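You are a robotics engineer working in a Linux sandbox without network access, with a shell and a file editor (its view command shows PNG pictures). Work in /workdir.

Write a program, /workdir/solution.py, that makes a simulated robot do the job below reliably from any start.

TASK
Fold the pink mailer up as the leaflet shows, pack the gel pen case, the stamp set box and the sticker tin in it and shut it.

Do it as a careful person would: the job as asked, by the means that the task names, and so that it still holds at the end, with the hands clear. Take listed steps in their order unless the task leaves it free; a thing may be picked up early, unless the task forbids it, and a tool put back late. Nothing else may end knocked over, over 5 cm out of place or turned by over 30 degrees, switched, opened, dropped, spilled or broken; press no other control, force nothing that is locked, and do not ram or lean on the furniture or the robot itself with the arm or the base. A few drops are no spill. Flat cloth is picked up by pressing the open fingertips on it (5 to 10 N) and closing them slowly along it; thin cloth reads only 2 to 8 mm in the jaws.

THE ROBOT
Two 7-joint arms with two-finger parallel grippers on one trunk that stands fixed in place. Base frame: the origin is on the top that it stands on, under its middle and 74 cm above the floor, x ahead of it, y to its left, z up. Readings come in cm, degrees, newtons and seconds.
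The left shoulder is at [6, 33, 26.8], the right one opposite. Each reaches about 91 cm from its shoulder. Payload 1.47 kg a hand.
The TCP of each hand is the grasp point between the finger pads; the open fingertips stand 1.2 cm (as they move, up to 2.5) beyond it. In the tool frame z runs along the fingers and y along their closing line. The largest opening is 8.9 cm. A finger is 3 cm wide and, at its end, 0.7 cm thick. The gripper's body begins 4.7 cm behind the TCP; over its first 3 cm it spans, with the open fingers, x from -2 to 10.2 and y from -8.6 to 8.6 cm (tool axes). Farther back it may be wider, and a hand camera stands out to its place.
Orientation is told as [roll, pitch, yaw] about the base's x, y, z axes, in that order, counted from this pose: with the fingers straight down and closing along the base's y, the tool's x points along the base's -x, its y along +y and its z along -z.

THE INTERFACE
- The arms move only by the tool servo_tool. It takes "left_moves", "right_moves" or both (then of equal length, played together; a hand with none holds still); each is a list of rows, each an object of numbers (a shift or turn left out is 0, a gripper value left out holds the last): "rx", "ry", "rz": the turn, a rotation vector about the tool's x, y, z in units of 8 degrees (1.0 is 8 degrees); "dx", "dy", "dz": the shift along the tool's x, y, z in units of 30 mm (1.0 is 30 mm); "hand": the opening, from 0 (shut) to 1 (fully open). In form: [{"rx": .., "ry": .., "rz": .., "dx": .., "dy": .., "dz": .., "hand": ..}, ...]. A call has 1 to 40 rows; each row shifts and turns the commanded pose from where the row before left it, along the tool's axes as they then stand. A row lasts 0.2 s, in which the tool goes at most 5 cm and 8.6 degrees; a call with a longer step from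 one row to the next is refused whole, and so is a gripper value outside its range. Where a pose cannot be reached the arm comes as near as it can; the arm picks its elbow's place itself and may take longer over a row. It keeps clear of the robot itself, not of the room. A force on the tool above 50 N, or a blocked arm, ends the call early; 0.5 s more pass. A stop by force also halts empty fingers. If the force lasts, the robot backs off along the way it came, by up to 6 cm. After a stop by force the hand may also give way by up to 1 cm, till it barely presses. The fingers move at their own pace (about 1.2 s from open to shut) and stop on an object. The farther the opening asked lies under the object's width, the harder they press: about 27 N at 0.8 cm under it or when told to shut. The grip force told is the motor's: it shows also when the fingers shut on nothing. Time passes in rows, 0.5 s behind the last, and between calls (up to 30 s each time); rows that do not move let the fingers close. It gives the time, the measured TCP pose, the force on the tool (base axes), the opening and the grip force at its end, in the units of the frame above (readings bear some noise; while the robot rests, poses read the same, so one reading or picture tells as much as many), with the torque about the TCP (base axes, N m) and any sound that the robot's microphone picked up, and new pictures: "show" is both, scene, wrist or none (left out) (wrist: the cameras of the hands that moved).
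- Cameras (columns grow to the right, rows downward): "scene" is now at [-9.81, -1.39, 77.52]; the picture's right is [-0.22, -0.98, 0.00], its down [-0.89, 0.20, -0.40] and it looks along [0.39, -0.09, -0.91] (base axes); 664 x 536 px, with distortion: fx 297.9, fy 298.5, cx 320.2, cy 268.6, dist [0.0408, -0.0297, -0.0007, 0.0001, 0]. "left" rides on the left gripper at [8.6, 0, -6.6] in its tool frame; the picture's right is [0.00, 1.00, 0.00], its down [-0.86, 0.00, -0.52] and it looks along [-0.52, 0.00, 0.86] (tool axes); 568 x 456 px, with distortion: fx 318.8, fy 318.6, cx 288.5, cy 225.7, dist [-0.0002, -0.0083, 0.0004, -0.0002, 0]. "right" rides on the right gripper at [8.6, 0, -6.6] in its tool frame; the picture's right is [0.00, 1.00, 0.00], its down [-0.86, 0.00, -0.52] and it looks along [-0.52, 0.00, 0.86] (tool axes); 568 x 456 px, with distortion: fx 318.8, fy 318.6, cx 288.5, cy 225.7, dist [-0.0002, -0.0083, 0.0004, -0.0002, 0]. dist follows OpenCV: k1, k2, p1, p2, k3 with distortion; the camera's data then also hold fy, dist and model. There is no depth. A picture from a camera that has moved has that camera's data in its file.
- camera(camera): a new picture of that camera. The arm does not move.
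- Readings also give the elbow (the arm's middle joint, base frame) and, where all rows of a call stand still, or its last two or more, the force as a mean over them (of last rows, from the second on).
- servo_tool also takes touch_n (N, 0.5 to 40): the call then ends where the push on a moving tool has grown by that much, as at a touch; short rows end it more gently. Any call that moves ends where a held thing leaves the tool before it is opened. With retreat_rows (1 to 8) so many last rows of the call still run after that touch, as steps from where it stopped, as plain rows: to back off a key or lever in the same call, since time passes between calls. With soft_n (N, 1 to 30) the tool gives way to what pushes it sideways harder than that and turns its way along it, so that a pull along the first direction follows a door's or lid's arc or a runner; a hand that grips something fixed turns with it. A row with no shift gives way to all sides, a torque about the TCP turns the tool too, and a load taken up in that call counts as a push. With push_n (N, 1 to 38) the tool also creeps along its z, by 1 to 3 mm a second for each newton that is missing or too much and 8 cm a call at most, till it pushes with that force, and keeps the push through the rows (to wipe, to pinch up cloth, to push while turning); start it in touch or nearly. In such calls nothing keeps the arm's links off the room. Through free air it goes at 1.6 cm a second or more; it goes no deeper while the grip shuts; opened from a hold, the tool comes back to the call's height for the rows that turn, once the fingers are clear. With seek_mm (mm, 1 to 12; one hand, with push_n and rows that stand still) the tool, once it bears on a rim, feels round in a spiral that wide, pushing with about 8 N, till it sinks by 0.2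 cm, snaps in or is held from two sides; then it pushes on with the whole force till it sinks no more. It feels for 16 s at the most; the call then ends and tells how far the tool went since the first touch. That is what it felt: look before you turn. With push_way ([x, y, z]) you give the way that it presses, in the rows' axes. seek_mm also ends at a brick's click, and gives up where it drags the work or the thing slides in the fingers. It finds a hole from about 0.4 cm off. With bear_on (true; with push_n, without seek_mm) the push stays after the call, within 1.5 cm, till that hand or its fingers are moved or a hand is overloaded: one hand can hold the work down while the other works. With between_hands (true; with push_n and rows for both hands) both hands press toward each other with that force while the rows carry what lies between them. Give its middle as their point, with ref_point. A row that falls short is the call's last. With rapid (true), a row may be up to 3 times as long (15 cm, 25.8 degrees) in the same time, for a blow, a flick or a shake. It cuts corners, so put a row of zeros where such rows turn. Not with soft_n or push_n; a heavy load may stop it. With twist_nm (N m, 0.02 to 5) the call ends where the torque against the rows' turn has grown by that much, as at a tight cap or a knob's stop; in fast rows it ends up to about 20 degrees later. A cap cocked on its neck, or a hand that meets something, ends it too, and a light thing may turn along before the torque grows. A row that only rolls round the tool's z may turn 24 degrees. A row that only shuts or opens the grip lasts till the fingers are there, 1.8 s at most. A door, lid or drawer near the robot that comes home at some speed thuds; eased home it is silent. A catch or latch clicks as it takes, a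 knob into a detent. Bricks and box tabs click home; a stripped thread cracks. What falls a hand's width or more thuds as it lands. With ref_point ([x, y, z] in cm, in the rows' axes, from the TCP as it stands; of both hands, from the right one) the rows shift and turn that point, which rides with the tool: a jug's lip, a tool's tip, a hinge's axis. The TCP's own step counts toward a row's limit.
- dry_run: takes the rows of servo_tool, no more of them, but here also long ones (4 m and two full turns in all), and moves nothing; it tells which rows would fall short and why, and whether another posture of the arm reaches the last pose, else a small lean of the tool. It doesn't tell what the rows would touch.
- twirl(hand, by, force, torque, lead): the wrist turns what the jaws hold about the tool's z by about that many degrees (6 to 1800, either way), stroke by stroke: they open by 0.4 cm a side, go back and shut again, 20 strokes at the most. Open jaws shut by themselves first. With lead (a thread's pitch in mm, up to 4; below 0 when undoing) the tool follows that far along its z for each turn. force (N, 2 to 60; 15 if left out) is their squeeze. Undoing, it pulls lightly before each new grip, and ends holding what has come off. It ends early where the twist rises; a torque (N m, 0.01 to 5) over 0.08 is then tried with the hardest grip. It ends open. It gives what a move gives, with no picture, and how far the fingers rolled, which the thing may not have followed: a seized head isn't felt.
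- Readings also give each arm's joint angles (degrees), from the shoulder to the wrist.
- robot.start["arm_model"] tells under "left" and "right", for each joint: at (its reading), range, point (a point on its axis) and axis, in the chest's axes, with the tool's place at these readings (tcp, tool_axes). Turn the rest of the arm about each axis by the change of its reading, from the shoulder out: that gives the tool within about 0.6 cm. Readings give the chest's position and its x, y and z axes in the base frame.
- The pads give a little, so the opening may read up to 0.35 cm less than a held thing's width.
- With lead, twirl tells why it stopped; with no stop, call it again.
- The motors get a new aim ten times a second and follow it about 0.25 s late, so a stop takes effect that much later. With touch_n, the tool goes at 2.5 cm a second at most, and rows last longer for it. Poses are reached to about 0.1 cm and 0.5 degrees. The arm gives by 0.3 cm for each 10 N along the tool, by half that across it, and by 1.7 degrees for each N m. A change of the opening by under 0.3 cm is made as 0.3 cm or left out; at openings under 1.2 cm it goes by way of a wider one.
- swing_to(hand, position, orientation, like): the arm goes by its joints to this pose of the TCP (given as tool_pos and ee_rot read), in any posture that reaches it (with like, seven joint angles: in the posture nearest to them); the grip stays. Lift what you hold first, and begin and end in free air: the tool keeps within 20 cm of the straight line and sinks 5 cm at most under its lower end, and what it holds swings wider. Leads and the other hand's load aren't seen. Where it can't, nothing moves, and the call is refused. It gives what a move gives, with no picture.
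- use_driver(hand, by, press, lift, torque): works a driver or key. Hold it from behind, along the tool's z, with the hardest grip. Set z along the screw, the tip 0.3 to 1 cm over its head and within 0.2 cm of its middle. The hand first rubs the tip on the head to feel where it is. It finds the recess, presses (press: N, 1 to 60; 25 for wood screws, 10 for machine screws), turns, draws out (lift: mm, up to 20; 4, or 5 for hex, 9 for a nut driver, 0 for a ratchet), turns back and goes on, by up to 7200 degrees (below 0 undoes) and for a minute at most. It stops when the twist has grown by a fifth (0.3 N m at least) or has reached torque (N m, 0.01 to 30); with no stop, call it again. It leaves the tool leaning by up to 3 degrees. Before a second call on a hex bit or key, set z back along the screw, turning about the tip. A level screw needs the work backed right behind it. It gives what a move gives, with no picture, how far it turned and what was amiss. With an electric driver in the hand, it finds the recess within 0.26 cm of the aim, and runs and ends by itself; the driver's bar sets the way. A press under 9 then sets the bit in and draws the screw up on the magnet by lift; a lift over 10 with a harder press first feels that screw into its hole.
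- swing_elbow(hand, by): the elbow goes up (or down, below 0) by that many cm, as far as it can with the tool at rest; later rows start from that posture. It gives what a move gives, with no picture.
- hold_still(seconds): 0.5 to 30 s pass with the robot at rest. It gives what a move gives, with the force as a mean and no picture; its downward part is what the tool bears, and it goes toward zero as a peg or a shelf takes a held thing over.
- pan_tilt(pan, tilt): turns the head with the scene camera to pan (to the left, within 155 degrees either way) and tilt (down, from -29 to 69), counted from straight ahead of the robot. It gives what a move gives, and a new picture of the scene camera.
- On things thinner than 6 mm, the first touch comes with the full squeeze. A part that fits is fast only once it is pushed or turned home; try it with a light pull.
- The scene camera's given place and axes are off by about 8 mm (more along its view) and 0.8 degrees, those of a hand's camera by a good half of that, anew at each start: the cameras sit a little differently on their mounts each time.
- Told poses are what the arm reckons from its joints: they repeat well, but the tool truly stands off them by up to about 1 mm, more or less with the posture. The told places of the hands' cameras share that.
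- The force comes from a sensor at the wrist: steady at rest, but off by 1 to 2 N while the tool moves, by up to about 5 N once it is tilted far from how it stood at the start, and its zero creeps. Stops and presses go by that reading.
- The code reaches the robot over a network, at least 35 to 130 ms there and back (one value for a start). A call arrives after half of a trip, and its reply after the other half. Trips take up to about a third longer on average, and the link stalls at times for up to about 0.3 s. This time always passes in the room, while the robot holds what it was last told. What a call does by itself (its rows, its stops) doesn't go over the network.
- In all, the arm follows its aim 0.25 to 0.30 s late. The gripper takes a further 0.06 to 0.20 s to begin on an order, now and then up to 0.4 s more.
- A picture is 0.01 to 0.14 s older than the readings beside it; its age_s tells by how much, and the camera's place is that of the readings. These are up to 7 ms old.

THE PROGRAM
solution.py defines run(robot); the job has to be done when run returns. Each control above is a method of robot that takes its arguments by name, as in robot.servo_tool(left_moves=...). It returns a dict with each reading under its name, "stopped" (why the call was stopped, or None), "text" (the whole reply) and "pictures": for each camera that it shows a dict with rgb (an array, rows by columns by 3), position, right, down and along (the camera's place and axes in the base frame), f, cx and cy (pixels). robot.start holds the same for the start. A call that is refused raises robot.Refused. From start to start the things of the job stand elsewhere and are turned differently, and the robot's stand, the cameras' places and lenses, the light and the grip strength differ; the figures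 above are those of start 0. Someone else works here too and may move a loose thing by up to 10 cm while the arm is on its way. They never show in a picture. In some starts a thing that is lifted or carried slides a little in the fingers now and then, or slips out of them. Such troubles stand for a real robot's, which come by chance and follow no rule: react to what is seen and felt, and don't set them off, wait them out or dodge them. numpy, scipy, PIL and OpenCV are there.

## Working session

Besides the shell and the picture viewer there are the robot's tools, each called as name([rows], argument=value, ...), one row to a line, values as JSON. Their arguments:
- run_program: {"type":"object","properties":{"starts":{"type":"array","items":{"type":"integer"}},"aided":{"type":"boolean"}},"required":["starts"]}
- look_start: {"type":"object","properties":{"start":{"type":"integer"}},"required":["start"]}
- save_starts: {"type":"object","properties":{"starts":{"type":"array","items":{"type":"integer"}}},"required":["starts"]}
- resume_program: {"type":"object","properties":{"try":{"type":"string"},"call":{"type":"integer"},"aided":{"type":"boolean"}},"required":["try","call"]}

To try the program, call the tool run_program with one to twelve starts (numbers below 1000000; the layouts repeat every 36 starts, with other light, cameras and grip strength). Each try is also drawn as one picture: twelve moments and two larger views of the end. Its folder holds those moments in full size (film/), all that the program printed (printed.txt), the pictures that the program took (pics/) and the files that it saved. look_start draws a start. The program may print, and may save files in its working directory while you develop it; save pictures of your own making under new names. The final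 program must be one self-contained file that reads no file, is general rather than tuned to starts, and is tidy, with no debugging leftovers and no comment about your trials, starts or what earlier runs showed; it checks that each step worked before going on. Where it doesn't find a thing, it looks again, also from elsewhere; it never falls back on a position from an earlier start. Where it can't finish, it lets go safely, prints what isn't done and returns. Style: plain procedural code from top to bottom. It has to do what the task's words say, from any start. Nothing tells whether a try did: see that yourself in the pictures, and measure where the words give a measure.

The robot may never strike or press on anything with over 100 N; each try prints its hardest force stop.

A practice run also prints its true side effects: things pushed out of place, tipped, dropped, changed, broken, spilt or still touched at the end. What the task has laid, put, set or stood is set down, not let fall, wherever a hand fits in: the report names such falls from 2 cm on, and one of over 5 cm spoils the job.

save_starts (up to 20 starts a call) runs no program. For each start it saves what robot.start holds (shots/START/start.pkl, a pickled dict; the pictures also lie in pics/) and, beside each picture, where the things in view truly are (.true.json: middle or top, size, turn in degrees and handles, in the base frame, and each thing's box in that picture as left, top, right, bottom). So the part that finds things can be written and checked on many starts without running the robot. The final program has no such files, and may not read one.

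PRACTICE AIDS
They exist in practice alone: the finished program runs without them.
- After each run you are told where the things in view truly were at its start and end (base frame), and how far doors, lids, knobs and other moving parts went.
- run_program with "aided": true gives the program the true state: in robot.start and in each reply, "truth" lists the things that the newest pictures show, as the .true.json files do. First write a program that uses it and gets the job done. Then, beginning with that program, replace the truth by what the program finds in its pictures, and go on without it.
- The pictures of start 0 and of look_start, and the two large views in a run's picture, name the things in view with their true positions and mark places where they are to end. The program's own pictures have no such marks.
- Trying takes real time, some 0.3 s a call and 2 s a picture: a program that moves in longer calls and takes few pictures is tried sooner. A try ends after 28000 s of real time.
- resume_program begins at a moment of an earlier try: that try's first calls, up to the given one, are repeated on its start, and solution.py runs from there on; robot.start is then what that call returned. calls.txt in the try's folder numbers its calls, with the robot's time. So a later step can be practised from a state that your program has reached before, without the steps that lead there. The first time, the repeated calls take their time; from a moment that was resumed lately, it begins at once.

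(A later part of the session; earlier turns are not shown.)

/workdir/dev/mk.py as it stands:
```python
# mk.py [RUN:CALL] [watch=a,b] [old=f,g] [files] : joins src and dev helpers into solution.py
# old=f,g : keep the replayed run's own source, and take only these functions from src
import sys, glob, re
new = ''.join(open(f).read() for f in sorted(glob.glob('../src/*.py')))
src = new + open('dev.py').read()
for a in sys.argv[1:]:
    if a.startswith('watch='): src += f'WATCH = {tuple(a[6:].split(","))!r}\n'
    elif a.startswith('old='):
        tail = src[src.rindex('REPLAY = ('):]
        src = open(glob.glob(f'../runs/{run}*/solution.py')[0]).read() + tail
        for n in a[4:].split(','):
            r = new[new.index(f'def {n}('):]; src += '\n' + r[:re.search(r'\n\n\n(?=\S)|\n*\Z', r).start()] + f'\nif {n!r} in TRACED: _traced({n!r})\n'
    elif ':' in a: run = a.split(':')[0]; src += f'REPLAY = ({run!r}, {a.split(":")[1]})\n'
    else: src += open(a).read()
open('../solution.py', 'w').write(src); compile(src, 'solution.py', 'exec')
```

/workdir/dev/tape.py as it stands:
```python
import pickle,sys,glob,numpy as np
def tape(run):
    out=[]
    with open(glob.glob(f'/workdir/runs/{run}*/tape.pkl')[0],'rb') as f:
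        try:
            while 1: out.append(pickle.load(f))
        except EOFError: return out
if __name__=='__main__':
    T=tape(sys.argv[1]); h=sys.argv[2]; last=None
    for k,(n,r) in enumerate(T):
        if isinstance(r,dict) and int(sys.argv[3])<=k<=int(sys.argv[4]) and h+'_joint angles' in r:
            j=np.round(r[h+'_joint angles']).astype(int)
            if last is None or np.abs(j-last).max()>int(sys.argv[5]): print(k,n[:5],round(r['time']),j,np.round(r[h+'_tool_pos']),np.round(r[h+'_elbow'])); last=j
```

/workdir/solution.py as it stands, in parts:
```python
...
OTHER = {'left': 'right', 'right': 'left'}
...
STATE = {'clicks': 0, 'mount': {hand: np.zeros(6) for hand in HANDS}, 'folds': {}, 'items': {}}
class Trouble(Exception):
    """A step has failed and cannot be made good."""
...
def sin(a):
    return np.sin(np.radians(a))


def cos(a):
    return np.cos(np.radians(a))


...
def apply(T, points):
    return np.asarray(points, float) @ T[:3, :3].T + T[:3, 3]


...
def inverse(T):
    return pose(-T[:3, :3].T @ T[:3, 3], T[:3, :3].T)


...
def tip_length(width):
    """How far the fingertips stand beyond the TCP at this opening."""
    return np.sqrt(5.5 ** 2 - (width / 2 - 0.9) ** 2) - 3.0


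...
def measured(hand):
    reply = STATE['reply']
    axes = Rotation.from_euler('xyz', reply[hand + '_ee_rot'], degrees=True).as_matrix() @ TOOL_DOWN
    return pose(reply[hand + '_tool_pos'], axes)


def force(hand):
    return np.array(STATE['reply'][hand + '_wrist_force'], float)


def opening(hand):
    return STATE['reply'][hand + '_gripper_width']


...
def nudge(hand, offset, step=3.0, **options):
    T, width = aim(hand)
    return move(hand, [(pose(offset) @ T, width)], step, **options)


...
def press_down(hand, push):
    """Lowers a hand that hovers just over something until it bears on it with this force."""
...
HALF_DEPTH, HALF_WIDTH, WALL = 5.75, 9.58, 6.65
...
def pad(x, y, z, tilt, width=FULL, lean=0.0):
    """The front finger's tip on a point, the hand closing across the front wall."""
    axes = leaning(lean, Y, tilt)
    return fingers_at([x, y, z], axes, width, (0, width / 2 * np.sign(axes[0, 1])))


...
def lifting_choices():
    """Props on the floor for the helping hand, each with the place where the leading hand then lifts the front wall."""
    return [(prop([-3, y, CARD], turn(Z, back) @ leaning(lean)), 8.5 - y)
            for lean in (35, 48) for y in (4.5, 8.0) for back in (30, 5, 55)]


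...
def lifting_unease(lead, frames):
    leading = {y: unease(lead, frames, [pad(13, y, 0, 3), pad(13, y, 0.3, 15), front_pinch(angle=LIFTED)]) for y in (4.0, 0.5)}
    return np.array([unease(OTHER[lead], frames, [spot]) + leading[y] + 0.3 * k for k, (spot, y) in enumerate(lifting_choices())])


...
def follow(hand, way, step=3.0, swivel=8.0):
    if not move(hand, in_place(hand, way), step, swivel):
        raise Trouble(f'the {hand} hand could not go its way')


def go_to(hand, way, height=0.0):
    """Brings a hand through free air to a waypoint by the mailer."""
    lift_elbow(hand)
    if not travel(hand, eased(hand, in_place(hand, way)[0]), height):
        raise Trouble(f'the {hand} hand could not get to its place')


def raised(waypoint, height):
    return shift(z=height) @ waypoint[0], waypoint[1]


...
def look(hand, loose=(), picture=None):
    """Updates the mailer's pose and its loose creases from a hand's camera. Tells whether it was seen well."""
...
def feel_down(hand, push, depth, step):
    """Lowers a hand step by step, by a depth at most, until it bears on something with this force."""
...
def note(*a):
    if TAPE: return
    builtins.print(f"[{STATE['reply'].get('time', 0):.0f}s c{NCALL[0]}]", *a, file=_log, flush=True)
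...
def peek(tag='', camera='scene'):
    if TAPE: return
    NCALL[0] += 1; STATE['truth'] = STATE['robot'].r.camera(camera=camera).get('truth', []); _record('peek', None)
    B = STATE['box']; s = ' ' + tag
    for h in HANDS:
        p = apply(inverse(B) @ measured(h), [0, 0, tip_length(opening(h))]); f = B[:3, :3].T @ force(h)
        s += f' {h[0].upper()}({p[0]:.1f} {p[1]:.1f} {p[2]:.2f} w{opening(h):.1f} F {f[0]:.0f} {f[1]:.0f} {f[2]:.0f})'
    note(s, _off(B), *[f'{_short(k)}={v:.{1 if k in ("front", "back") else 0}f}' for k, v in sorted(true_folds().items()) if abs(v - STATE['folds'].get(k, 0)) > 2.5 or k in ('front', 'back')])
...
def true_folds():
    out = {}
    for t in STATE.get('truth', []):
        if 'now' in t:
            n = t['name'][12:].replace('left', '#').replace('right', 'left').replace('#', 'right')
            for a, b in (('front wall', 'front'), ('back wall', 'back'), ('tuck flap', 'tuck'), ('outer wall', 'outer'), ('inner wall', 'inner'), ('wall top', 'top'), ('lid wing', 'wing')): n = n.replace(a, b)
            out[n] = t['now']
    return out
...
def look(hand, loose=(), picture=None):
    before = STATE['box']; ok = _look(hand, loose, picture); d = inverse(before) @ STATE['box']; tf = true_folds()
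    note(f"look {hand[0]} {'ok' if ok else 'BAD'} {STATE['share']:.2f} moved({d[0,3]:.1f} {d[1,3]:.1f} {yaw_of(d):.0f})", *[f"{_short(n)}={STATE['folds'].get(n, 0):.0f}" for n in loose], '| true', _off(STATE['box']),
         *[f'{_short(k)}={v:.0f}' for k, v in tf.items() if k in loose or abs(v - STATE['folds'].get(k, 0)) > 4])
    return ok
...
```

```bash
cd /workdir; cat src/e_ways.py src/f_plan.py; cat dev/dev.py
```

```text
# ---------------------------------------------------------------- the hands' ways round the mailer
# A way is a list of waypoints in the mailer's frame, for the left hand. The right hand takes its mirror image.

MIRROR = np.diag([1.0, -1.0, 1.0, 1.0])
RIM, LIFTED = 7.0, 75
HINGE = np.array([-HALF_DEPTH, 0, 6.89])


def sided(hand, way):
    return way if hand == 'left' else [(MIRROR @ T @ MIRROR, width) for T, width in way]


def leaning(lean, camera=X, ahead=0.0):
    """Tool axes with the wrist leaning out to the side, and perhaps a little to the front."""
    return turn(Y, ahead) @ tool_axes(Z * cos(lean) + Y * sin(lean), camera)


def pokes(points, lean=52, ahead=0.0):
    """Shut fingers that come in from the side."""
    return [fingers_at(point, leaning(lean, X, ahead)) for point in points]


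def prop(point, axes):
    """Shut fingers with their lowest corner on a point."""
    return fingers_at(point, axes, 0.0, -np.sign(np.round(axes[2, :2], 3)) * [1.4, 0.6])


def pad(x, y, z, tilt, width=FULL, lean=0.0):
    """The front finger's tip on a point, the hand closing across the front wall."""
    axes = leaning(lean, Y, tilt)
    return fingers_at([x, y, z], axes, width, (0, width / 2 * np.sign(axes[0, 1])))


def front_pinch(y=4.0, z=3.0, width=0.0, angle=90):
    """Fingers on either side of the front wall, which stands at an angle."""
    T, _ = fingers_at([HALF_DEPTH, y, z], leaning(15, Y), max(width, CARD))
    return about([HALF_DEPTH, 0, CARD / 2], Y, 90 - angle) @ T, width


def straddle(x, y, z, width):
    """Fingers on either side of a side wall."""
    return fingers_at([x, y, z], leaning(0, X, 4), width)


def roller(y, z, lean, width):
    """The inner finger's tip on a point, the hand closing across a side wall."""
    axes = leaning(lean, X, 4)
    return fingers_at([0.5, y, z], axes, width, (0, -np.sign(axes[1, 1]) * width / 2))


def on_rim(y, z):
    return fingers_at([0, y, z], leaning(20, Y), FULL, (-1.5, 0))


def edges(points, y=2.0, edge=-1, ahead=6):
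    """The rear (-1) or front (1) lower corner of shut fingers on points (x, z)."""
    axes = leaning(50, X, ahead)
    return [fingers_at([x, y, z], axes, 0.0, (1.5 * edge, -0.65 * np.sign(axes[2, 1]))) for x, z in points]


LOOKOUT = pokes([(6, 17, 22)], 25)
OVERLOOK = [fingers_at([-4, 11, 24], leaning(15, -Y))]
ON_FLOOR = fingers_at([0, 0, CARD], leaning(0), 7.0)


def lifting_way(y, start=8):
    """The pad carries the front wall's edge up and ends astride the wall."""
    way = []
    for angle in (8, 16, 24, 32, 42, 52, 62, 73):
        x, z = HALF_DEPTH + 0.15 * sin(angle) + WALL * cos(angle), 0.15 - 0.15 * cos(angle) + WALL * sin(angle)
        bite, lag = np.interp(angle, [32, 50], [0.5, 0.1]), np.interp(angle, [8, 42, 73], [0.7, 0.9, 3.4])
        late = np.interp(angle, [42, 73], [0, 1])
        if angle >= start:
            way.append(pad(x - bite - lag * sin(15) / cos(15), y + late * (4 - y), max(0.25, z - lag), 15, lean=15 * late))
    return way + [pad(6.75, 4, 2.85, 15, 1.5, 15), front_pinch(angle=LIFTED)]


def tipped(angle):
    """How the front wall moves when the floor is tipped over the back crease and the wall is kept nearly upright."""
    return (shift(z=-np.interp(angle, [60, 90], [0, 0.15])) @ about([-HALF_DEPTH, 0, CARD / 2], -Y, angle)
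            @ about([HALF_DEPTH, 0, CARD / 2], -Y, min(5, angle / 9) - angle))


def ear_way(end, wall, up):
    """Round an ear of the front (1) or back (-1) wall, which stands at an angle, folding it in."""
    sweep = [(-2.6 if end > 0 else -3.3, 13.3), (1.0, 13.1), (3.5, 11.6), (5.2, 9.6), (5.0, 7.5), (4.0, 5.9), (2.9, 5.2)]
    return pokes([(end * (HALF_DEPTH + up * cos(wall) - inside * sin(wall)), y,
                   CARD / 2 + up * sin(wall) + max(0, inside - 1.5) * cos(wall)) for inside, y in sweep])


TO_FRONT_EAR = pokes([(8.4, 16, 11)])
TO_BACK_EAR = pokes([(1, 6, 3), (0, 9, 3.5), (0, 12, 5), (-1, 17.5, 4), (-9.5, 17.5, 3)])
FROM_BACK_EAR = pokes([(-2, 5.4, 3), (-1.2, 5.4, 9), (0, 17.5, 11)])
RIGHTING_BACK = pokes([(-15, 17.5, 12), (-15, 12.8, 12), (-6, 12.8, 13.5), (-11, 12.8, 13.5), (-11, 17.5, 13.5), (0, 17.5, 13)])
UNDER_SIDE = [roller(26, 11, 42, 0), roller(25, 2.8, 42, 0), roller(21.6, 2.8, 42, 0)]
SIDE_UP = [roller(9.7 + 12.3 * cos(a), 12.3 * sin(a), 43, np.interp(a, [10, 85], [0, 5.0])) for a in (25, 40, 55, 70, 85)]
SIDE_OVER = [roller(*row) for row in (
    (9.0, 11.0, 40, 5.0), (7.4, 10.0, 30, 4.8), (6.6, 8.8, 20, 4.6), (6.5, 7.0, 10, 4.5), (6.5, 5.8, 0, 4.4), (6.5, 4.2, 0, 3.9),
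    (6.5, 2.3, 0, 3.5), *[(9.8 - width, 2.3, 0, width) for width in np.arange(3.1, 1.2, -0.3)], (8.75, 2.3, 0, 1.0))]


def wing_way(lid):
    """Round a wing of the lid, which leans forward by an angle, folding it in; and the way out again.
    The push begins low down and far out, where it bends the wing's crease sooner than the lid's."""
    sweep = [(7, 19, 5.6), (-3.6, 19, 2.7), (-3.6, 12.5, 2.7), (0, 12.5, 2.7), (1.8, 11.7, 2.9), (3.2, 10.5, 3.8), (4.6, 8.6, 5.0),
             (4.8, 6.3, 5.6), (3.6, 4.6, 5.6), (2.0, 3.8, 5.6)]
    out = [(5.7, 4.5, 5.6), (8.2, 7, 5.6), (8.7, 17, 5.6)]
    return [pokes(apply(about(HINGE, Y, lid), HINGE + part)) for part in (sweep, out)]


def bending_way():
    """Against the lid's inside, bending it back."""
    spots = [apply(about(HINGE, Y, angle), HINGE + [1.7, 3.8, 6.5]) for angle in (0, -20, -40, -62)]
    return pokes([(1, 15, 14), (0, 3.8, 13.4)] + spots, ahead=18)


def lid_spot(lid, along):
    """A point (x, z) on the lid's outside."""
    return apply(about(HINGE, Y, lid), HINGE + [-CARD / 2, 0, along])[::2]


TUCK_BEND = edges([(9.7, 7.3), (9.7, 4.5), (9.7, 1.8), (8.9, 2.6), (8.0, 4.0), (6.9, 5.8), (5.8, 7.4), (4.4, 7.8)])
TUCK_ROUND = edges([(6.5, 7.6), (10, 8), (10.5, 14), (6.3, 14.5)])
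TUCK_IN = edges([(6.3, 12), (5.6, 10.8), (4.4, 10.3), (4.3, 9), (4.5, 7.5)])
LID_HOME = edges([(7, 8), (7, 14)]) + edges([(4, 14)] + [lid_spot(a, 10) for a in (70, 78, 85, 90, 91.5)], 2, 1, 0)


def item_grasp(end, lean):
    """Fingers across an item, in the frame under its middle, with the camera over one end and the wrist leaning to the other."""
    axes = tool_axes(Z * cos(lean) - end * X * sin(lean), end * X)
    return pose([0, 0, 0.4 + 1.5 * sin(lean)], axes)


# ---------------------------------------------------------------- choosing where to work

COLUMNS = np.array([(6.0, 33.0, 6.3), (6.0, -33.0, 6.3), (-7.0, 0.0, 5.5)])
COARSE_HAND = np.array([(0, 0, 1.2, 1.6), (0, 3, -6.5, 3.2), (0, -3, -6.5, 3.2), (8.8, 0, -6.8, 3.0), (0, 0, -13, 5.5), (0, 0, -25, 5.2)])
STEPS = np.array([1.5, 1.5, 6.0])


def map_room(pictures, B):
    """Notes how far each spot of the table is from its edge and from the low and the tall things on it."""
    seen, pink, dark, table = (layer > 0.5 for layer in map_layers(pictures))
    cells = plane(MAP_CORNER, MAP_SIZE, 1.0, 0.0)
    blank = np.zeros(seen.shape, np.uint8)
    for corners in BLANK_OUTLINES:
        cv2.fillPoly(blank, [np.round(apply(B, [(*p, 0) for p in corners])[:, 1::-1] - MAP_CORNER[::-1]).astype(np.int32)], 1)
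    parts, _ = ndimage.label(ndimage.binary_opening(seen & ~dark, iterations=2))
    top = parts == np.bincount(parts[(blank > 0) & (parts > 0)]).argmax()
    hull = cv2.convexHull(np.argwhere(ndimage.binary_opening(top & table, iterations=1))[:, ::-1].astype(np.int32))
    top = cv2.fillPoly(np.zeros_like(blank), [hull], 1) > 0
    things = ndimage.binary_opening(top & seen & ~table & ~dark & ~ndimage.binary_dilation(blank, iterations=3), np.ones((2, 2)))
    low = np.min([np.linalg.norm(cells - I[:3, 3], axis=-1) for I in STATE['items'].values()], 0) < 12
    STATE['room'] = {'table': ndimage.distance_transform_edt(top) - ndimage.distance_transform_edt(~top)}
    for name, mask in (('low', things & low), ('tall', things & ~low)):
        mask[0, 0] = True
        mask = ndimage.binary_fill_holes(ndimage.binary_closing(mask, iterations=2) | mask)
        STATE['room'][name] = ndimage.distance_transform_edt(~mask) - ndimage.distance_transform_edt(mask)


def room(name, points):
    cells = (points[..., :2] - MAP_CORNER).reshape(-1, 2).T
    return ndimage.map_coordinates(STATE['room'][name], cells, order=1, mode='nearest').reshape(points.shape[:-1])


def column_gap(points):
    return np.min([np.hypot(points[..., 0] - x, points[..., 1] - y) - radius for x, y, radius in COLUMNS], 0)


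def leeway(hand, frames, way):
    """For each frame, the least room (cm) that the arm has along a way: to its limits, the robot and the things around."""
    least = np.full(len(frames), np.inf)
    radii = COARSE_HAND[:, 3]
    for T, _ in way:
        poses = frames @ T
        length, balls = stretch(hand, poses), carried(poses, COARSE_HAND[:, :3])
        gaps = [column_gap(balls) - radii - 3] + [np.hypot(np.maximum(room(name, balls), 0), np.maximum(balls[..., 2] - top, 0)) - radii + 1.5
                                                   for name, top in (('low', 1.5), ('tall', 8))]
        least = np.min([least, LONGEST + 1 - length, length - SHORTEST, (174 - np.abs(wrist_roll(hand, poses))) / 5, *np.min(gaps, 2)], 0)
    return least


def worry(gap, wanted=3.0):
    return np.maximum(wanted - gap, 0) ** 2 + 25 * np.maximum(-gap, 0)


def unease(hand, frames, way):
    return worry(leeway(hand, frames, sided(hand, way)))


def lying_points(names):
    """Points round the edges of those panels whose names hold one of these words."""
    numbers = [number for number, name in enumerate(PANELS) if any(word in name for word in names)]
    return RIM_POINTS[np.isin(RIM_PANEL, numbers), 0][::6]


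def crowding(frames, names):
    """How badly these panels, lying flat, would run into things, or the floor over the table's edge."""
    points = carried(frames, lying_points(names))
    corners = carried(frames, [(*corner, 0) for corner in PANELS['floor'][3]])
    return 2 * worry(np.minimum(room('low', points), room('tall', points)).min(1) - 0.5, 2.0) + worry(room('table', corners).min(1), 2.0)


def lifting_choices():
    """Props on the floor for the helping hand, each with the place where the leading hand then lifts the front wall."""
    return [(prop([-3, y, CARD], turn(Z, back) @ leaning(lean)), 8.5 - y)
            for lean in (35, 48) for y in (4.5, 8.0) for back in (30, 5, 55)]


def tipping_choices():
    """Props on the back wall for the helping hand."""
    return [prop([-10.5, y, CARD], turn(Z, back) @ leaning(lean, -Y)) for lean, back, y in ((40, 45, 5), (48, 30, 6), (48, 12, 7.5))]


def lifting_unease(lead, frames):
    leading = {y: unease(lead, frames, [pad(13, y, 0, 3), pad(13, y, 0.3, 15), front_pinch(angle=LIFTED)]) for y in (4.0, 0.5)}
    return np.array([unease(OTHER[lead], frames, [spot]) + leading[y] + 0.3 * k for k, (spot, y) in enumerate(lifting_choices())])


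def tipping_unease(lead, frames):
    way = [(tipped(angle) @ front_pinch()[0], 0) for angle in (0, 90, 138)]
    swept = column_gap(carried(frames, lying_points(('tuck', 'wing', 'back ear', 'inner')))).min(1)
    return (np.array([unease(OTHER[lead], frames, [spot]) + k for k, spot in enumerate(tipping_choices())])
            + unease(lead, frames, way) + worry(swept - 0.5, 2.0))


def walls_unease(lead, frames):
    both = ear_way(1, 90, 3)[::6] + TO_BACK_EAR[-1:] + [UNDER_SIDE[1], SIDE_UP[-1], SIDE_OVER[-1]]
    return unease(lead, frames, both + [front_pinch(), bending_way()[-1]]) + unease(OTHER[lead], frames, both + RIGHTING_BACK[:1])


def grasps():
    return [item_grasp(end, lean) for lean in (0, 20) for end in (1, -1)]


def grasp_leeway(hand, frames):
    """For each grasp and each frame of an item, the room that the arm has, less a toll for leaning."""
    return np.array([leeway(hand, frames, [(shift(z=z) @ G @ shift(z=-2), 0) for z in (3, 12)]) - (k >= 2) for k, G in enumerate(grasps())])


def closing_unease(lead, frames):
    total = unease(lead, frames, [front_pinch(2), wing_way(-15)[0][1], TUCK_BEND[2], LID_HOME[-1]])
    total += unease(OTHER[lead], frames, [wing_way(-15)[0][1], on_rim(9.1, RIM)])
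    putting = {hand: grasp_leeway(hand, frames @ flat_pose(0, 0, 90)).reshape(2, 2, -1).max(1) for hand in HANDS}
    for I in STATE['items'].values():
        taking = {hand: grasp_leeway(hand, I[None]).reshape(2, 2, 1).max(1) for hand in HANDS}
        total += worry(np.max([np.minimum(taking[hand], putting[hand]) for hand in HANDS], (0, 1))) / 2
        x, y, _ = np.einsum('nji,nj->in', frames[:, :3, :3], I[:3, 3] - frames[:, :3, 3])
        total += worry(np.hypot(np.maximum(np.abs(x + 3) - 8.5, 0), np.maximum(np.abs(y) - 14.2, 0)) - 7, 5.0) / 3
    return total


def grid_round(B, turns=11):
    """Poses of the mailer round its present one."""
    offsets = np.stack(np.meshgrid(*[np.arange(-n, n + 1) for n in (16, 22, turns)], indexing='ij'), -1)
    spots = offsets * STEPS + [B[0, 3], B[1, 3], yaw_of(B)]
    frames = np.tile(np.eye(4), (spots.size // 3, 1, 1))
    frames[:, :2, 3] = spots.reshape(-1, 3)[:, :2]
    frames[:, :3, :3] = Rotation.from_euler('z', spots.reshape(-1, 3)[:, 2:], degrees=True).as_matrix()
    return spots, frames


def cheapest_path(spots, toll, cost):
    """The poses from the grid's middle to where the cost, with the tolls on the way there, is least."""
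    toll, cost = toll.reshape(spots.shape[:3]), cost.reshape(spots.shape[:3])
    start = tuple(np.array(toll.shape) // 2)
    strides = 0.1 * np.linalg.norm(np.indices((3, 3, 3)) - 1, axis=0)
    total = np.full(toll.shape, 1e9)
    total[start] = 0.0
    for _ in range(60):
        total = np.minimum(total, ndimage.grey_erosion(total, structure=-strides, mode='nearest') + toll)
    cell = np.unravel_index(np.argmin(total + cost + 2 * (total > 0)), total.shape)
    STATE['planned'] = round(total[cell], 1), round(cost[cell], 1)  # dev
    path = [spots[cell]]
    padded = np.pad(total, 1, constant_values=1e9)
    while cell != start:
        near = padded[tuple(slice(c, c + 3) for c in cell)] + strides
        near[1, 1, 1] = 1e9
        cell = tuple(np.array(cell) + np.unravel_index(np.argmin(near), near.shape) - 1)
        path.append(spots[cell])
    path = np.array(path[::-1])
    path[1:-1] = (path[:-2] + path[1:-1] + path[2:]) / 3
    return [flat_pose(*spot) for spot in path[1:]]


FLAT, WALLED, FORMED = ('floor', 'outer', 'inner', 'back', 'wing', 'tuck'), ('floor', 'outer', 'inner'), ('floor',)


def plan_slide(lead, lying):
    """Where to slide the mailer by its front wall for the next stage, with an eye on the later ones."""
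    spots, frames = grid_round(STATE['box'])
    crowded = crowding(frames, lying)
    cost = closing_unease(lead, frames)
    if lying != FORMED:
        cost = 0.2 * np.minimum(cost, 30) + walls_unease(lead, frames)
    if lying == FLAT:
        cost = 0.2 * np.minimum(cost, 30) + tipping_unease(lead, frames).min(0)
    x, y, yaw = spots.reshape(-1, 3).T
    askew = ((yaw - 5 * SIDE[lead]) / 25) ** 2 + (np.maximum(33 - x, 0) / 5) ** 2 + (np.maximum(np.abs(y) - 30, 0) / 12) ** 2
    pinch = front_pinch(angle=LIFTED if lying == FLAT else 90)
    return cheapest_path(spots, 0.05 * (crowded + unease(lead, frames, [pinch])), cost + crowded + askew)




def starting_unease(lead, frames):
    return lifting_unease(lead, frames).min(0) + unease(OTHER[lead], frames, LOOKOUT) / 8 + 6 * (SIDE[lead] * frames[:, 1, 3] < 0)


def plan_drag(hand):
    """Where to drag the flat blank so that both hands get at it. Dragging does not turn it."""
    spots, frames = grid_round(STATE['box'], 0)
    crowded = crowding(frames, FLAT)
    cost = np.min([starting_unease(lead, frames) for lead in HANDS], 0)
    return cheapest_path(spots, 0.1 * (crowded + unease(hand, frames, [ON_FLOOR])), cost + crowded)

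import builtins, pickle, time as _time
_log = open('log.txt', 'w')
NCALL = [0]
def note(*a):
    if TAPE: return
    builtins.print(f"[{STATE['reply'].get('time', 0):.0f}s c{NCALL[0]}]", *a, file=_log, flush=True)
TRACED = ('raise_front', 'raise_back', 'fold_ears', 'take_ears', 'roll_side', 'take_side', 'bend_lid_back', 'pack_item', 'shut', 'fold_wing', 'close_lid', 'drag')
REPLAY = None; WATCH = (); TAPE = []; STAGE = ['']
def _pack(out):
    if isinstance(out, dict) and out.get('pictures'):
        return dict(out, pictures={k: dict(p, rgb=cv2.imencode('.png', p['rgb'])[1].tobytes()) for k, p in out['pictures'].items()})
    return out
def _unpack(out):
    if isinstance(out, dict) and out.get('pictures'):
        return dict(out, pictures={k: dict(p, rgb=cv2.imdecode(np.frombuffer(p['rgb'], np.uint8), 1)) for k, p in out['pictures'].items()})
    return out
def _record(n, out):
    with open('tape.pkl', 'ab') as f: pickle.dump((n, out), f)
class Spy:
    def __init__(s, r): s.r = r; s.Refused = r.Refused; s.start = r.start
    def __getattr__(s, n):
        f = getattr(s.r, n)
        def g(**k):
            while TAPE and TAPE[0][0] == 'peek': _record(*TAPE.pop(0)); NCALL[0] += 1
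            NCALL[0] += 1
            if TAPE:
                m, out = TAPE.pop(0); assert m == n, (m, n, NCALL); _record(m, out); out = _unpack(out)
                if not TAPE: builtins.print('--- live', NCALL[0], STATE['reply']['time'], s.r.start.get('time'), file=_log, flush=True)
                if isinstance(out, str): raise s.Refused(out)
            else:
                try: out = f(**k)
                except s.Refused as why: _record(n, str(why)); raise
                _record(n, _pack(out))
            if n == 'camera': STATE['truth'] = out.get('truth', [])
            return out
        return g
def begin(robot):
    start = robot.start
    if REPLAY:
        import glob
        with open(glob.glob(f'/workdir/runs/{REPLAY[0]}*/tape.pkl')[0], 'rb') as f: TAPE.extend(pickle.load(f) for _ in range(REPLAY[1] + 1))
        start = _unpack(TAPE.pop(0)[1])
    _record('start', _pack(start))
    STATE['robot'] = Spy(robot); STATE['reply'] = start
    load_arms(start)
    STATE['aim'] = {h: (measured(h), opening(h)) for h in HANDS}
def peek(tag='', camera='scene'):
    if TAPE: return
    NCALL[0] += 1; STATE['truth'] = STATE['robot'].r.camera(camera=camera).get('truth', []); _record('peek', None)
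    B = STATE['box']; s = ' ' + tag
    for h in HANDS:
        p = apply(inverse(B) @ measured(h), [0, 0, tip_length(opening(h))]); f = B[:3, :3].T @ force(h)
        s += f' {h[0].upper()}({p[0]:.1f} {p[1]:.1f} {p[2]:.2f} w{opening(h):.1f} F {f[0]:.0f} {f[1]:.0f} {f[2]:.0f})'
    note(s, _off(B), *[f'{_short(k)}={v:.{1 if k in ("front", "back") else 0}f}' for k, v in sorted(true_folds().items()) if abs(v - STATE['folds'].get(k, 0)) > 2.5 or k in ('front', 'back')])
_move_hands = move_hands
def move_hands(ways, *a, **k):
    if TAPE or STAGE[-1] not in WATCH: return _move_hands(ways, *a, **k)
    for targets in zip(*ways.values()):
        ok = _move_hands({h: [t] for h, t in zip(ways, targets)}, *a, **k); peek()
        if not ok: return False
    return True
def true_folds():
    out = {}
    for t in STATE.get('truth', []):
        if 'now' in t:
            n = t['name'][12:].replace('left', '#').replace('right', 'left').replace('#', 'right')
            for a, b in (('front wall', 'front'), ('back wall', 'back'), ('tuck flap', 'tuck'), ('outer wall', 'outer'), ('inner wall', 'inner'), ('wall top', 'top'), ('lid wing', 'wing')): n = n.replace(a, b)
            out[n] = t['now']
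    return out
_short = lambda k: "".join(w[0] for w in k.split()) if " " in k else k
def _off(B, name='pink mailer', turn_=90):
    m = next((t for t in STATE.get('truth', []) if t['name'] == name), None)
    if not m: return '?'
    c = apply(inverse(B), m['centre']); return f"({c[0]:.1f} {c[1]:.1f} z{m['centre'][2]:.1f} y{(m['yaw']-turn_-yaw_of(B)+90)%180-90:.0f} t{m['tilt']})"
def check_item(name, I, off): note('  item fit', round(STATE['fit'], 2), 'off', round(off, 1), 'true at', _off(I, name, 0))
_take = take_picture
def take_picture(hand):
    p = _take(hand); q = {k: v for k, v in p.items() if k not in ('rgb', 'red', 'blue', 'light', 'pink', 'free')}
    import sys; fr = sys._getframe(1); names = []
    while fr and len(names) < 4: names.append(f'{fr.f_code.co_name}'); fr = fr.f_back
    q.update(png=cv2.imencode('.png', p['rgb'])[1].tobytes(), tag='<'.join(n for n in names if n not in ('look', '_look', 'check')), call=NCALL[0], truth=STATE['truth'], folds=true_folds(), box=STATE.get('box'), guess=dict(STATE['folds']), mount=dict(STATE['mount']))
    with open('shots.pkl', 'ab') as f: pickle.dump(q, f)
    return p
_look = look
def look(hand, loose=(), picture=None):
    before = STATE['box']; ok = _look(hand, loose, picture); d = inverse(before) @ STATE['box']; tf = true_folds()
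    note(f"look {hand[0]} {'ok' if ok else 'BAD'} {STATE['share']:.2f} moved({d[0,3]:.1f} {d[1,3]:.1f} {yaw_of(d):.0f})", *[f"{_short(n)}={STATE['folds'].get(n, 0):.0f}" for n in loose], '| true', _off(STATE['box']),
         *[f'{_short(k)}={v:.0f}' for k, v in tf.items() if k in loose or abs(v - STATE['folds'].get(k, 0)) > 4])
    return ok
def _traced(name):
    f = globals()[name]
    def g(*a, **k):
        note('==', name, *[x for x in a if isinstance(x, str)]); STAGE.append(name)
        try: return f(*a, **k)
        finally: STAGE.pop()
    globals()[name] = g
for _n in TRACED: 
    if _n in globals(): _traced(_n)
```

```bash
cd /workdir; cat runs/062_start2/log.txt | head -50; cd dev; cat fz.py; python3 fz.py 062 20 48
```

```text
--- live 28 52.7 52.8
[53s c28] look r ok 0.96 moved(-0.0 -0.0 0) | true (0.0 0.1 z0.2 y-0 t0)
[83s c41] == drag
[83s c41] lead right 0 [array([ 30., -11.,  35.])] None
[92s c45] look r ok 0.95 moved(-0.3 -0.0 -1) | true (-0.0 0.0 z0.2 y0 t0)
[95s c47] look r ok 0.95 moved(0.0 -0.0 0) | true (-0.0 0.0 z0.2 y0 t0)
[99s c49] look l ok 0.96 moved(-0.1 0.1 0) | true (0.0 -0.0 z0.2 y0 t0)
[102s c51] look l ok 0.95 moved(0.0 -0.0 -0) | true (-0.0 0.0 z0.2 y0 t0)
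[102s c51] calibrated 4 0.95 {'left': array([-0.1,  0.2,  0. , -0.5, -0. ,  0.3]), 'right': array([ 0.2, -0.3, -0.7, -0.3, -0. , -0.3])}
[102s c51] == raise_front right
[109s c54] look r ok 0.96 moved(-0.0 -0.1 0) | true (0.0 0.1 z0.2 y0 t0)
[113s c59] look r ok 0.95 moved(-0.0 -0.0 -0) | true (0.0 0.1 z0.2 y0 t0)
[135s c72] == drag
[135s c72] lead right 0 [array([ 29., -11.,  34.])] None
[144s c76] look r ok 0.98 moved(-0.3 -0.1 -2) | true (-0.1 0.0 z0.2 y-0 t0)
[148s c78] look r ok 0.96 moved(-0.1 0.1 0) | true (0.0 -0.1 z0.2 y-0 t0)
[151s c80] look l ok 0.98 moved(0.1 0.1 0) | true (-0.1 -0.2 z0.2 y-1 t0)
[154s c82] look l ok 0.95 moved(-0.1 -0.1 -0) | true (0.0 -0.0 z0.2 y-0 t0)
[154s c82] calibrated 4 0.96 {'left': array([-0.2,  0.1,  0.1, -0.6,  0. ,  0.3]), 'right': array([ 0.2, -0.4, -0.7, -0.4, -0.1, -0.2])}
[154s c82] == raise_front right
[161s c85] look r ok 0.97 moved(-0.1 -0.1 -0) | true (0.0 0.1 z0.2 y-0 t0)
[166s c90] look r ok 0.95 moved(0.0 -0.0 0) | true (0.0 0.1 z0.2 y-0 t0)
[185s c101] plan tuck 7 [array([ 40., -12.,  -4.])] (np.float64(0.9), np.float64(0.0))
[193s c103] == raise_back right
[196s c106] look l ok 0.95 moved(0.2 -0.3 -0) | true (0.0 0.2 z0.2 y-0 t0)
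[214s c118]   tip 110 0.48 [-2. -1. 18.]
[216s c119]   tip 120 0.48 [-5. -0. 16.]
[216s c120]   tip 130 0.48 [-2.  0.  6.]
[233s c125] look l ok 0.94 moved(0.2 -0.0 1) back=66 | true (-0.2 0.1 z0.2 y0 t0) back=66
[233s c125] plan inner 0 [] (np.float64(0.0), np.float64(0.1))
[233s c125] TROUBLE end
from tape import *
T=tape(sys.argv[1])
for k in range(int(sys.argv[2]),int(sys.argv[3])+1):
    r=T[k][1]
    if isinstance(r,dict) and 'left_tool_pos' in r: print(k,T[k][0][:3],*[f"{h[0]}{np.round(r[h+'_tool_pos'],2)} F{np.round(r[h+'_wrist_force']).astype(int)} w{r[h+'_gripper_width']:.1f}"+(f" {np.round(r[h+'_joint angles']).astype(int)}" if h in sys.argv[4:] else '') for h in('left','right')])
20 ser l[24.27  6.97 24.16] F[0 0 0] w0.0 r[39.8  -9.62 14.44] F[0 0 0] w8.8
21 swi l[24.27  7.   24.16] F[0 0 0] w0.0 r[39.83 -9.65 14.48] F[0 0 0] w8.8
22 ser l[23.77 -8.43 10.67] F[1 0 0] w0.0 r[39.83 -9.65 14.48] F[0 0 0] w8.8
24 ser l[23.91 -8.53  3.07] F[1 0 0] w0.0 r[39.83 -9.64 14.48] F[0 0 0] w8.8
25 ser l[23.83 -8.53  2.43] F[1 1 2] w0.0 r[39.82 -9.65 14.47] F[0 0 0] w8.8
26 ser l[23.81 -8.51  2.3 ] F[-1  5 15] w0.0 r[39.82 -9.65 14.48] F[0 0 0] w8.8
27 ser l[23.81 -8.51  2.28] F[-3  8 26] w0.0 r[39.82 -9.65 14.48] F[0 0 0] w8.8
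29 ser l[23.85 -8.56  2.29] F[-3  7 25] w0.0 r[38.87 -9.22  1.73] F[0 0 0] w8.8
30 ser l[23.86 -8.56  2.29] F[-3  7 25] w0.0 r[38.89 -9.22  1.54] F[0 0 0] w8.8
31 ser l[23.86 -8.56  2.29] F[-3  7 25] w0.0 r[38.91 -9.21  1.5 ] F[-1  0  2] w8.8
32 ser l[23.86 -8.56  2.29] F[-3  7 25] w0.0 r[38.96 -9.16  1.47] F[0 0 3] w8.9
33 ser l[23.84 -8.57  2.28] F[-2  7 25] w0.0 r[38.46 -9.54  1.43] F[2 3 5] w8.9
34 ser l[23.8  -8.67  2.27] F[-3  6 24] w0.0 r[38.37 -9.77  1.41] F[8 4 2] w8.9
35 ser l[23.72 -8.74  2.26] F[-4  5 24] w0.0 r[ 36.38 -11.01   5.41] F[0 0 0] w8.8
36 ser l[23.73 -8.75  2.26] F[-4  5 24] w0.0 r[ 34.53 -12.73   5.41] F[0 0 0] w8.8
37 ser l[23.73 -8.76  2.26] F[-3  5 24] w0.0 r[ 38.17 -10.54   5.19] F[0 0 0] w0.0
38 ser l[23.73 -8.76  2.26] F[-4  5 24] w0.0 r[ 38.16 -10.54   5.2 ] F[0 0 0] w0.0
39 ser l[23.81 -8.45 12.6 ] F[1 0 0] w0.0 r[ 38.17 -10.54   5.18] F[0 0 0] w0.0
40 ser l[23.8  -8.48 12.59] F[1 0 0] w0.0 r[ 38.17 -10.54   5.18] F[0 0 0] w4.0
41 ser l[23.8  -8.47 12.59] F[1 0 0] w0.0 r[ 38.12 -10.58  14.15] F[0 0 0] w4.0
42 ser l[23.8  -8.48 12.59] F[1 0 0] w0.0 r[ 44.95 -22.11  24.09] F[0 0 0] w0.0
43 ser l[24.17  7.31 24.09] F[0 0 0] w0.0 r[ 45.   -22.11  24.11] F[0 0 0] w0.0
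44 ser l[24.16  7.34 24.2 ] F[1 0 0] w0.0 r[ 33.06 -22.66  26.22] F[0 0 0] w0.0
46 ser l[24.16  7.34 24.2 ] F[1 0 0] w0.0 r[ 44.54 -22.65  24.14] F[0 0 0] w0.0
48 ser l[19.74 -3.66 26.35] F[0 1 0] w0.0 r[ 44.49 -22.65  24.14] F[0 0 0] w0.0
```

```bash
cd /workdir; cat runs/061_start2/log.txt | head -70; ls runs/062_start2 runs/062_start2/film; ls dev
```

```text
--- live 28 52.7 52.8
[53s c28] look r ok 0.96 moved(-0.0 -0.0 0) | true (0.0 0.1 z0.2 y-0 t0)
[66s c34]  felt L(-2.7 4.0 0.29 w0.0 F 2 7 25) R(8.6 -4.0 0.22 w8.9 F 0 0 3) (-0.0 0.0 z0.2 y-0 t0) back=0.0 front=0.0
[67s c36]   L(-2.7 4.0 0.29 w0.0 F 2 7 25) R(8.5 -4.0 0.24 w8.9 F 2 0 4) (-0.0 0.0 z0.2 y-0 t0) back=0.0 front=0.0
[68s c38]   L(-2.7 4.0 0.29 w0.0 F 2 7 25) R(8.2 -4.0 0.24 w8.9 F 2 0 4) (-0.0 0.0 z0.2 y-0 t0) back=0.0 front=0.0
[69s c40]   L(-2.7 4.0 0.29 w0.0 F 2 7 25) R(7.9 -4.0 0.25 w8.9 F 6 0 2) (-0.0 0.0 z0.2 y-0 t0) back=0.0 front=-0.0
[70s c42]   L(-2.8 4.0 0.28 w0.0 F 1 5 23) R(7.7 -4.1 0.30 w8.9 F 8 -2 1) (-0.2 -0.0 z0.2 y-0 t0) back=0.0 front=0.4
[71s c44]  up L(-2.9 4.0 0.30 w0.0 F -0 7 24) R(7.5 -4.2 0.63 w8.9 F 8 -2 0) (-0.4 0.0 z0.2 y-1 t0) back=0.0 front=3.1
[72s c46] look r ok 0.75 moved(-0.2 -0.1 -1) | true (-0.1 0.1 z0.2 y-0 t0)
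[76s c51]  felt L(-2.7 4.0 0.30 w0.0 F -0 6 24) R(8.6 -4.0 0.25 w8.9 F -0 0 3) (-0.1 0.0 z0.2 y-0 t0) back=0.0 front=1.1
[76s c53]   L(-2.7 4.0 0.30 w0.0 F -0 6 24) R(8.4 -3.9 0.25 w8.9 F 2 0 3) (-0.1 0.0 z0.2 y-0 t0) back=0.0 front=1.1
[78s c55]   L(-2.7 4.0 0.30 w0.0 F -0 6 24) R(8.0 -4.0 0.27 w8.9 F 2 0 3) (-0.1 0.0 z0.2 y-0 t0) back=0.0 front=1.1
[79s c57]   L(-2.7 4.0 0.30 w0.0 F -0 6 24) R(7.9 -4.0 0.26 w8.9 F 5 0 2) (-0.1 0.0 z0.2 y-0 t0) back=0.0 front=1.1
[80s c59]   L(-2.8 3.9 0.30 w0.0 F -1 6 23) R(7.7 -4.1 0.31 w8.9 F 9 -2 -0) (-0.2 -0.0 z0.2 y-0 t0) back=0.0 front=1.5
[81s c61]  up L(-2.8 3.9 0.30 w0.0 F -1 5 23) R(7.6 -4.2 0.67 w8.9 F 10 -3 -0) (-0.3 -0.0 z0.2 y-1 t0) back=0.0 front=4.6
[82s c63] look r ok 0.75 moved(-0.2 -0.1 -1) | true (-0.1 0.1 z0.2 y-0 t0)
[85s c68]  felt L(-2.6 4.0 0.30 w0.0 F -2 5 23) R(8.7 -3.9 0.27 w8.9 F -0 0 3) (-0.1 0.1 z0.2 y-0 t0) back=0.0 front=0.8
[86s c70]   L(-2.6 4.0 0.30 w0.0 F -1 4 23) R(8.4 -3.9 0.26 w8.9 F 2 0 3) (-0.1 0.1 z0.2 y-0 t0) back=0.0 front=0.8
[87s c72]   L(-2.6 4.0 0.30 w0.0 F -1 4 23) R(8.1 -4.0 0.26 w8.9 F 2 0 3) (-0.1 0.1 z0.2 y-0 t0) back=0.0 front=0.8
[88s c74]   L(-2.6 4.0 0.30 w0.0 F -1 5 23) R(7.9 -4.0 0.22 w8.9 F 4 0 4) (-0.1 0.1 z0.2 y-0 t0) back=0.0 front=0.8
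[89s c76]   L(-2.7 4.0 0.30 w0.0 F -1 4 23) R(7.9 -4.0 0.23 w8.9 F 9 -2 1) (-0.1 -0.0 z0.2 y-0 t0) back=0.0 front=0.8
[90s c78]  up L(-2.7 4.0 0.30 w0.0 F -2 4 23) R(7.6 -4.2 0.72 w8.9 F 11 -3 -0) (-0.3 -0.0 z0.2 y-1 t0) back=0.0 front=4.7
[91s c80] look r ok 0.75 moved(-0.2 -0.1 -1) | true (-0.1 0.0 z0.2 y-0 t0)
[95s c85]  felt L(-2.6 4.0 0.28 w0.0 F -2 4 23) R(8.7 -4.0 0.26 w8.9 F 0 0 3) (-0.1 0.0 z0.2 y-0 t0) back=0.0 front=0.9
[96s c87]   L(-2.6 3.9 0.28 w0.0 F -2 4 22) R(8.5 -3.9 0.26 w8.9 F 2 -0 3) (-0.1 0.0 z0.2 y-0 t0) back=0.0 front=0.9
[97s c89]   L(-2.6 3.9 0.28 w0.0 F -2 4 23) R(8.3 -4.0 0.24 w8.9 F 3 -0 4) (-0.1 0.0 z0.2 y-0 t0) back=0.0 front=0.9
[98s c91]   L(-2.6 3.9 0.28 w0.0 F -2 4 22) R(8.0 -4.0 0.25 w8.9 F 3 1 5) (-0.1 0.0 z0.2 y-0 t0) back=0.0 front=0.9
[99s c93]   L(-2.6 3.9 0.28 w0.0 F -2 4 22) R(7.9 -4.0 0.21 w8.9 F 7 0 4) (-0.1 0.0 z0.2 y-0 t0) back=0.0 front=0.9
[100s c95]  up L(-2.7 3.9 0.28 w0.0 F -3 3 22) R(7.7 -4.1 0.69 w8.9 F 10 -3 -1) (-0.2 0.0 z0.2 y-1 t0) back=0.0 front=4.6
[101s c97] look r ok 0.75 moved(-0.2 -0.1 -1) | true (-0.1 0.1 z0.2 y-0 t0)
[102s c98] TROUBLE end
runs/062_start2:
calls.txt
film
film.png
log.txt
pics
printed.txt
shots.pkl
solution.py
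tape.pkl

runs/062_start2/film:
00_53s.png
01_68s.png
02_81s.png
03_92s.png
04_107s.png
05_119s.png
06_134s.png
07_151s.png
08_168s.png
09_190s.png
10_212s.png
11_241s.png
dev.py
dev0.py
e1.py
e10.py
e11.py
e12.py
e13.py
e2.py
e3.py
e4.py
e5.py
e6.py
e7.py
e8.py
e9.py
ed.py
f1.py
f10.py
f11.py
f2.py
f3.py
f4.py
f5.py
f6.py
f7.py
f8.py
f9.py
fz.py
g1.py
geo.py
h1.py
ik1.py
keys.pkl
lay.py
lib0.py
log.txt
m046.pkl
maps.py
mk.py
mock.py
mont.py
off.py
ortho.py
p0.py
p1.py
p2.py
p3.py
q0.py
q1.py
sh.py
sm.py
t.py
t2.py
tape.py
v1.py
x1.py
```

```bash
cd /workdir/dev; cat > x2.py <<'EOF'

def peek2(tag, lead):
    peek(tag)
    B = STATE['box']; T = inverse(B) @ measured(lead); w = opening(lead)
    p = apply(T, [0, w / 2 * np.sign(T[0, 1]), tip_length(w)])
    a = true_folds().get('front', 0)
    note('      tip', p.round(2), 'tilt', round(np.degrees(np.arcsin(-T[0, 2])), 1), 'edge', round(5.75 + 6.65 * cos(a), 2), round(6.65 * sin(a), 2), 'F', (B[:3, :3].T @ force(lead)).round(1))

def raise_front(lead):
    helper = OTHER[lead]
    spot, y = lifting_choices()[np.argmin(lifting_unease(lead, STATE['box'][None]))]
    before = STATE['box']
    go_to(lead, [pad(13.4, y + 1, 13, 3)])
    go_to(helper, [raised(spot, 8)])
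    look(lead)
    follow(helper, [raised(spot, 0.4)], 2.0)
    press_down(helper, 27); look(lead)
    follow(lead, [pad(13.0, y, 1.0, 3), pad(12.9, y, 0.25, 3)])
    feel_down(lead, 2.5, 0.5, 0.12)
    for inward, down in ((1.0, 0.25), (0.5, 0.1)):
        nudge(lead, STATE['box'][:3, :3] @ [-inward, 0, -down], 0.2)
    peek2('in', lead)
    for a in (4, 7, 10, 14, 20, 30, 40):
        follow(lead, [pad(HALF_DEPTH + WALL * cos(a) - 1.1, y, WALL * sin(a) - 0.3, 3)], 0.5)
        peek2(f'a{a}', lead)
    raise Trouble('end')
def stand_clear(): pass
EOF
cat ed.py; tail -30 ../runs/062_start2/solution.py; python3 mk.py 062:28 x2.py
```

```text
import re, os
os.chdir('/workdir/src')
def sub(f, a, b, n=1):
    s=open(f).read(); assert s.count(a)>=1, (f,a); assert n!=1 or s.count(a)==1,(f,a,s.count(a)); open(f,'w').write(s.replace(a,b))
def fn(f, name, new):
    s=open(f).read(); i=s.index('def '+name+'('); rest=s[i:]; j=re.search(r'\n\n\n(?=\S)|\n*\Z', rest).start()
    open(f,'w').write(s[:i]+new.strip('\n')+(rest[j:] if new.strip() else rest[j:].lstrip('\n')))
A,B,D,E,F,G='a_core.py','b_arm.py','d_sight.py','e_ways.py','f_plan.py','g_steps.py'
    sunk = 0.0
    while sunk < 0.7 and force(lead)[2] - zero < 11:
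        sunk += 0.12
        nudge(lead, -0.12 * Z)
    follow(helper, [(shift(-0.5, 0.5, 1.7) @ spot[0], 0.0), (shift(-4, 15, 20) @ spot[0], 0.0)])
    go_to(helper, pokes([(4, 21, 24)], 25))
    for angles in ((110, 115), (120, 125), (130, 134, 138)):
        note('  tip', angles[0], round(sunk, 2), force(lead).round())
        if not move(lead, in_place(lead, [(shift(z=-sunk * (138 - a) / 33) @ tipped(a) @ G, 0.0) for a in angles])) or force(lead)[2] - zero > 30:
            break
    else:
        wait(10)
    follow(lead, [(tipped(a) @ G, 0.0) for a in np.linspace(angles[0], 0, 14)[1:]])
if 'tip_floor' in TRACED: _traced('tip_floor')

def raise_back(lead):
    helper = OTHER[lead]
    follow(lead, [(about([HALF_DEPTH, 0, CARD / 2], Y, LIFTED - 90) @ own_grip(lead), 0.0)], 1.0, 4.0)
    set_folds(front=90)
    check(helper)
    for _ in range(3):
        tip_floor(lead)
        holding(lead)
        set_folds(back=66)
        check(helper, ('back',))
        if STATE['folds']['back'] > 57:
            return
    raise Trouble('the back wall does not stay up')
if 'raise_back' in TRACED: _traced('raise_back')
def fold_ears(*a): raise Trouble('end')
```

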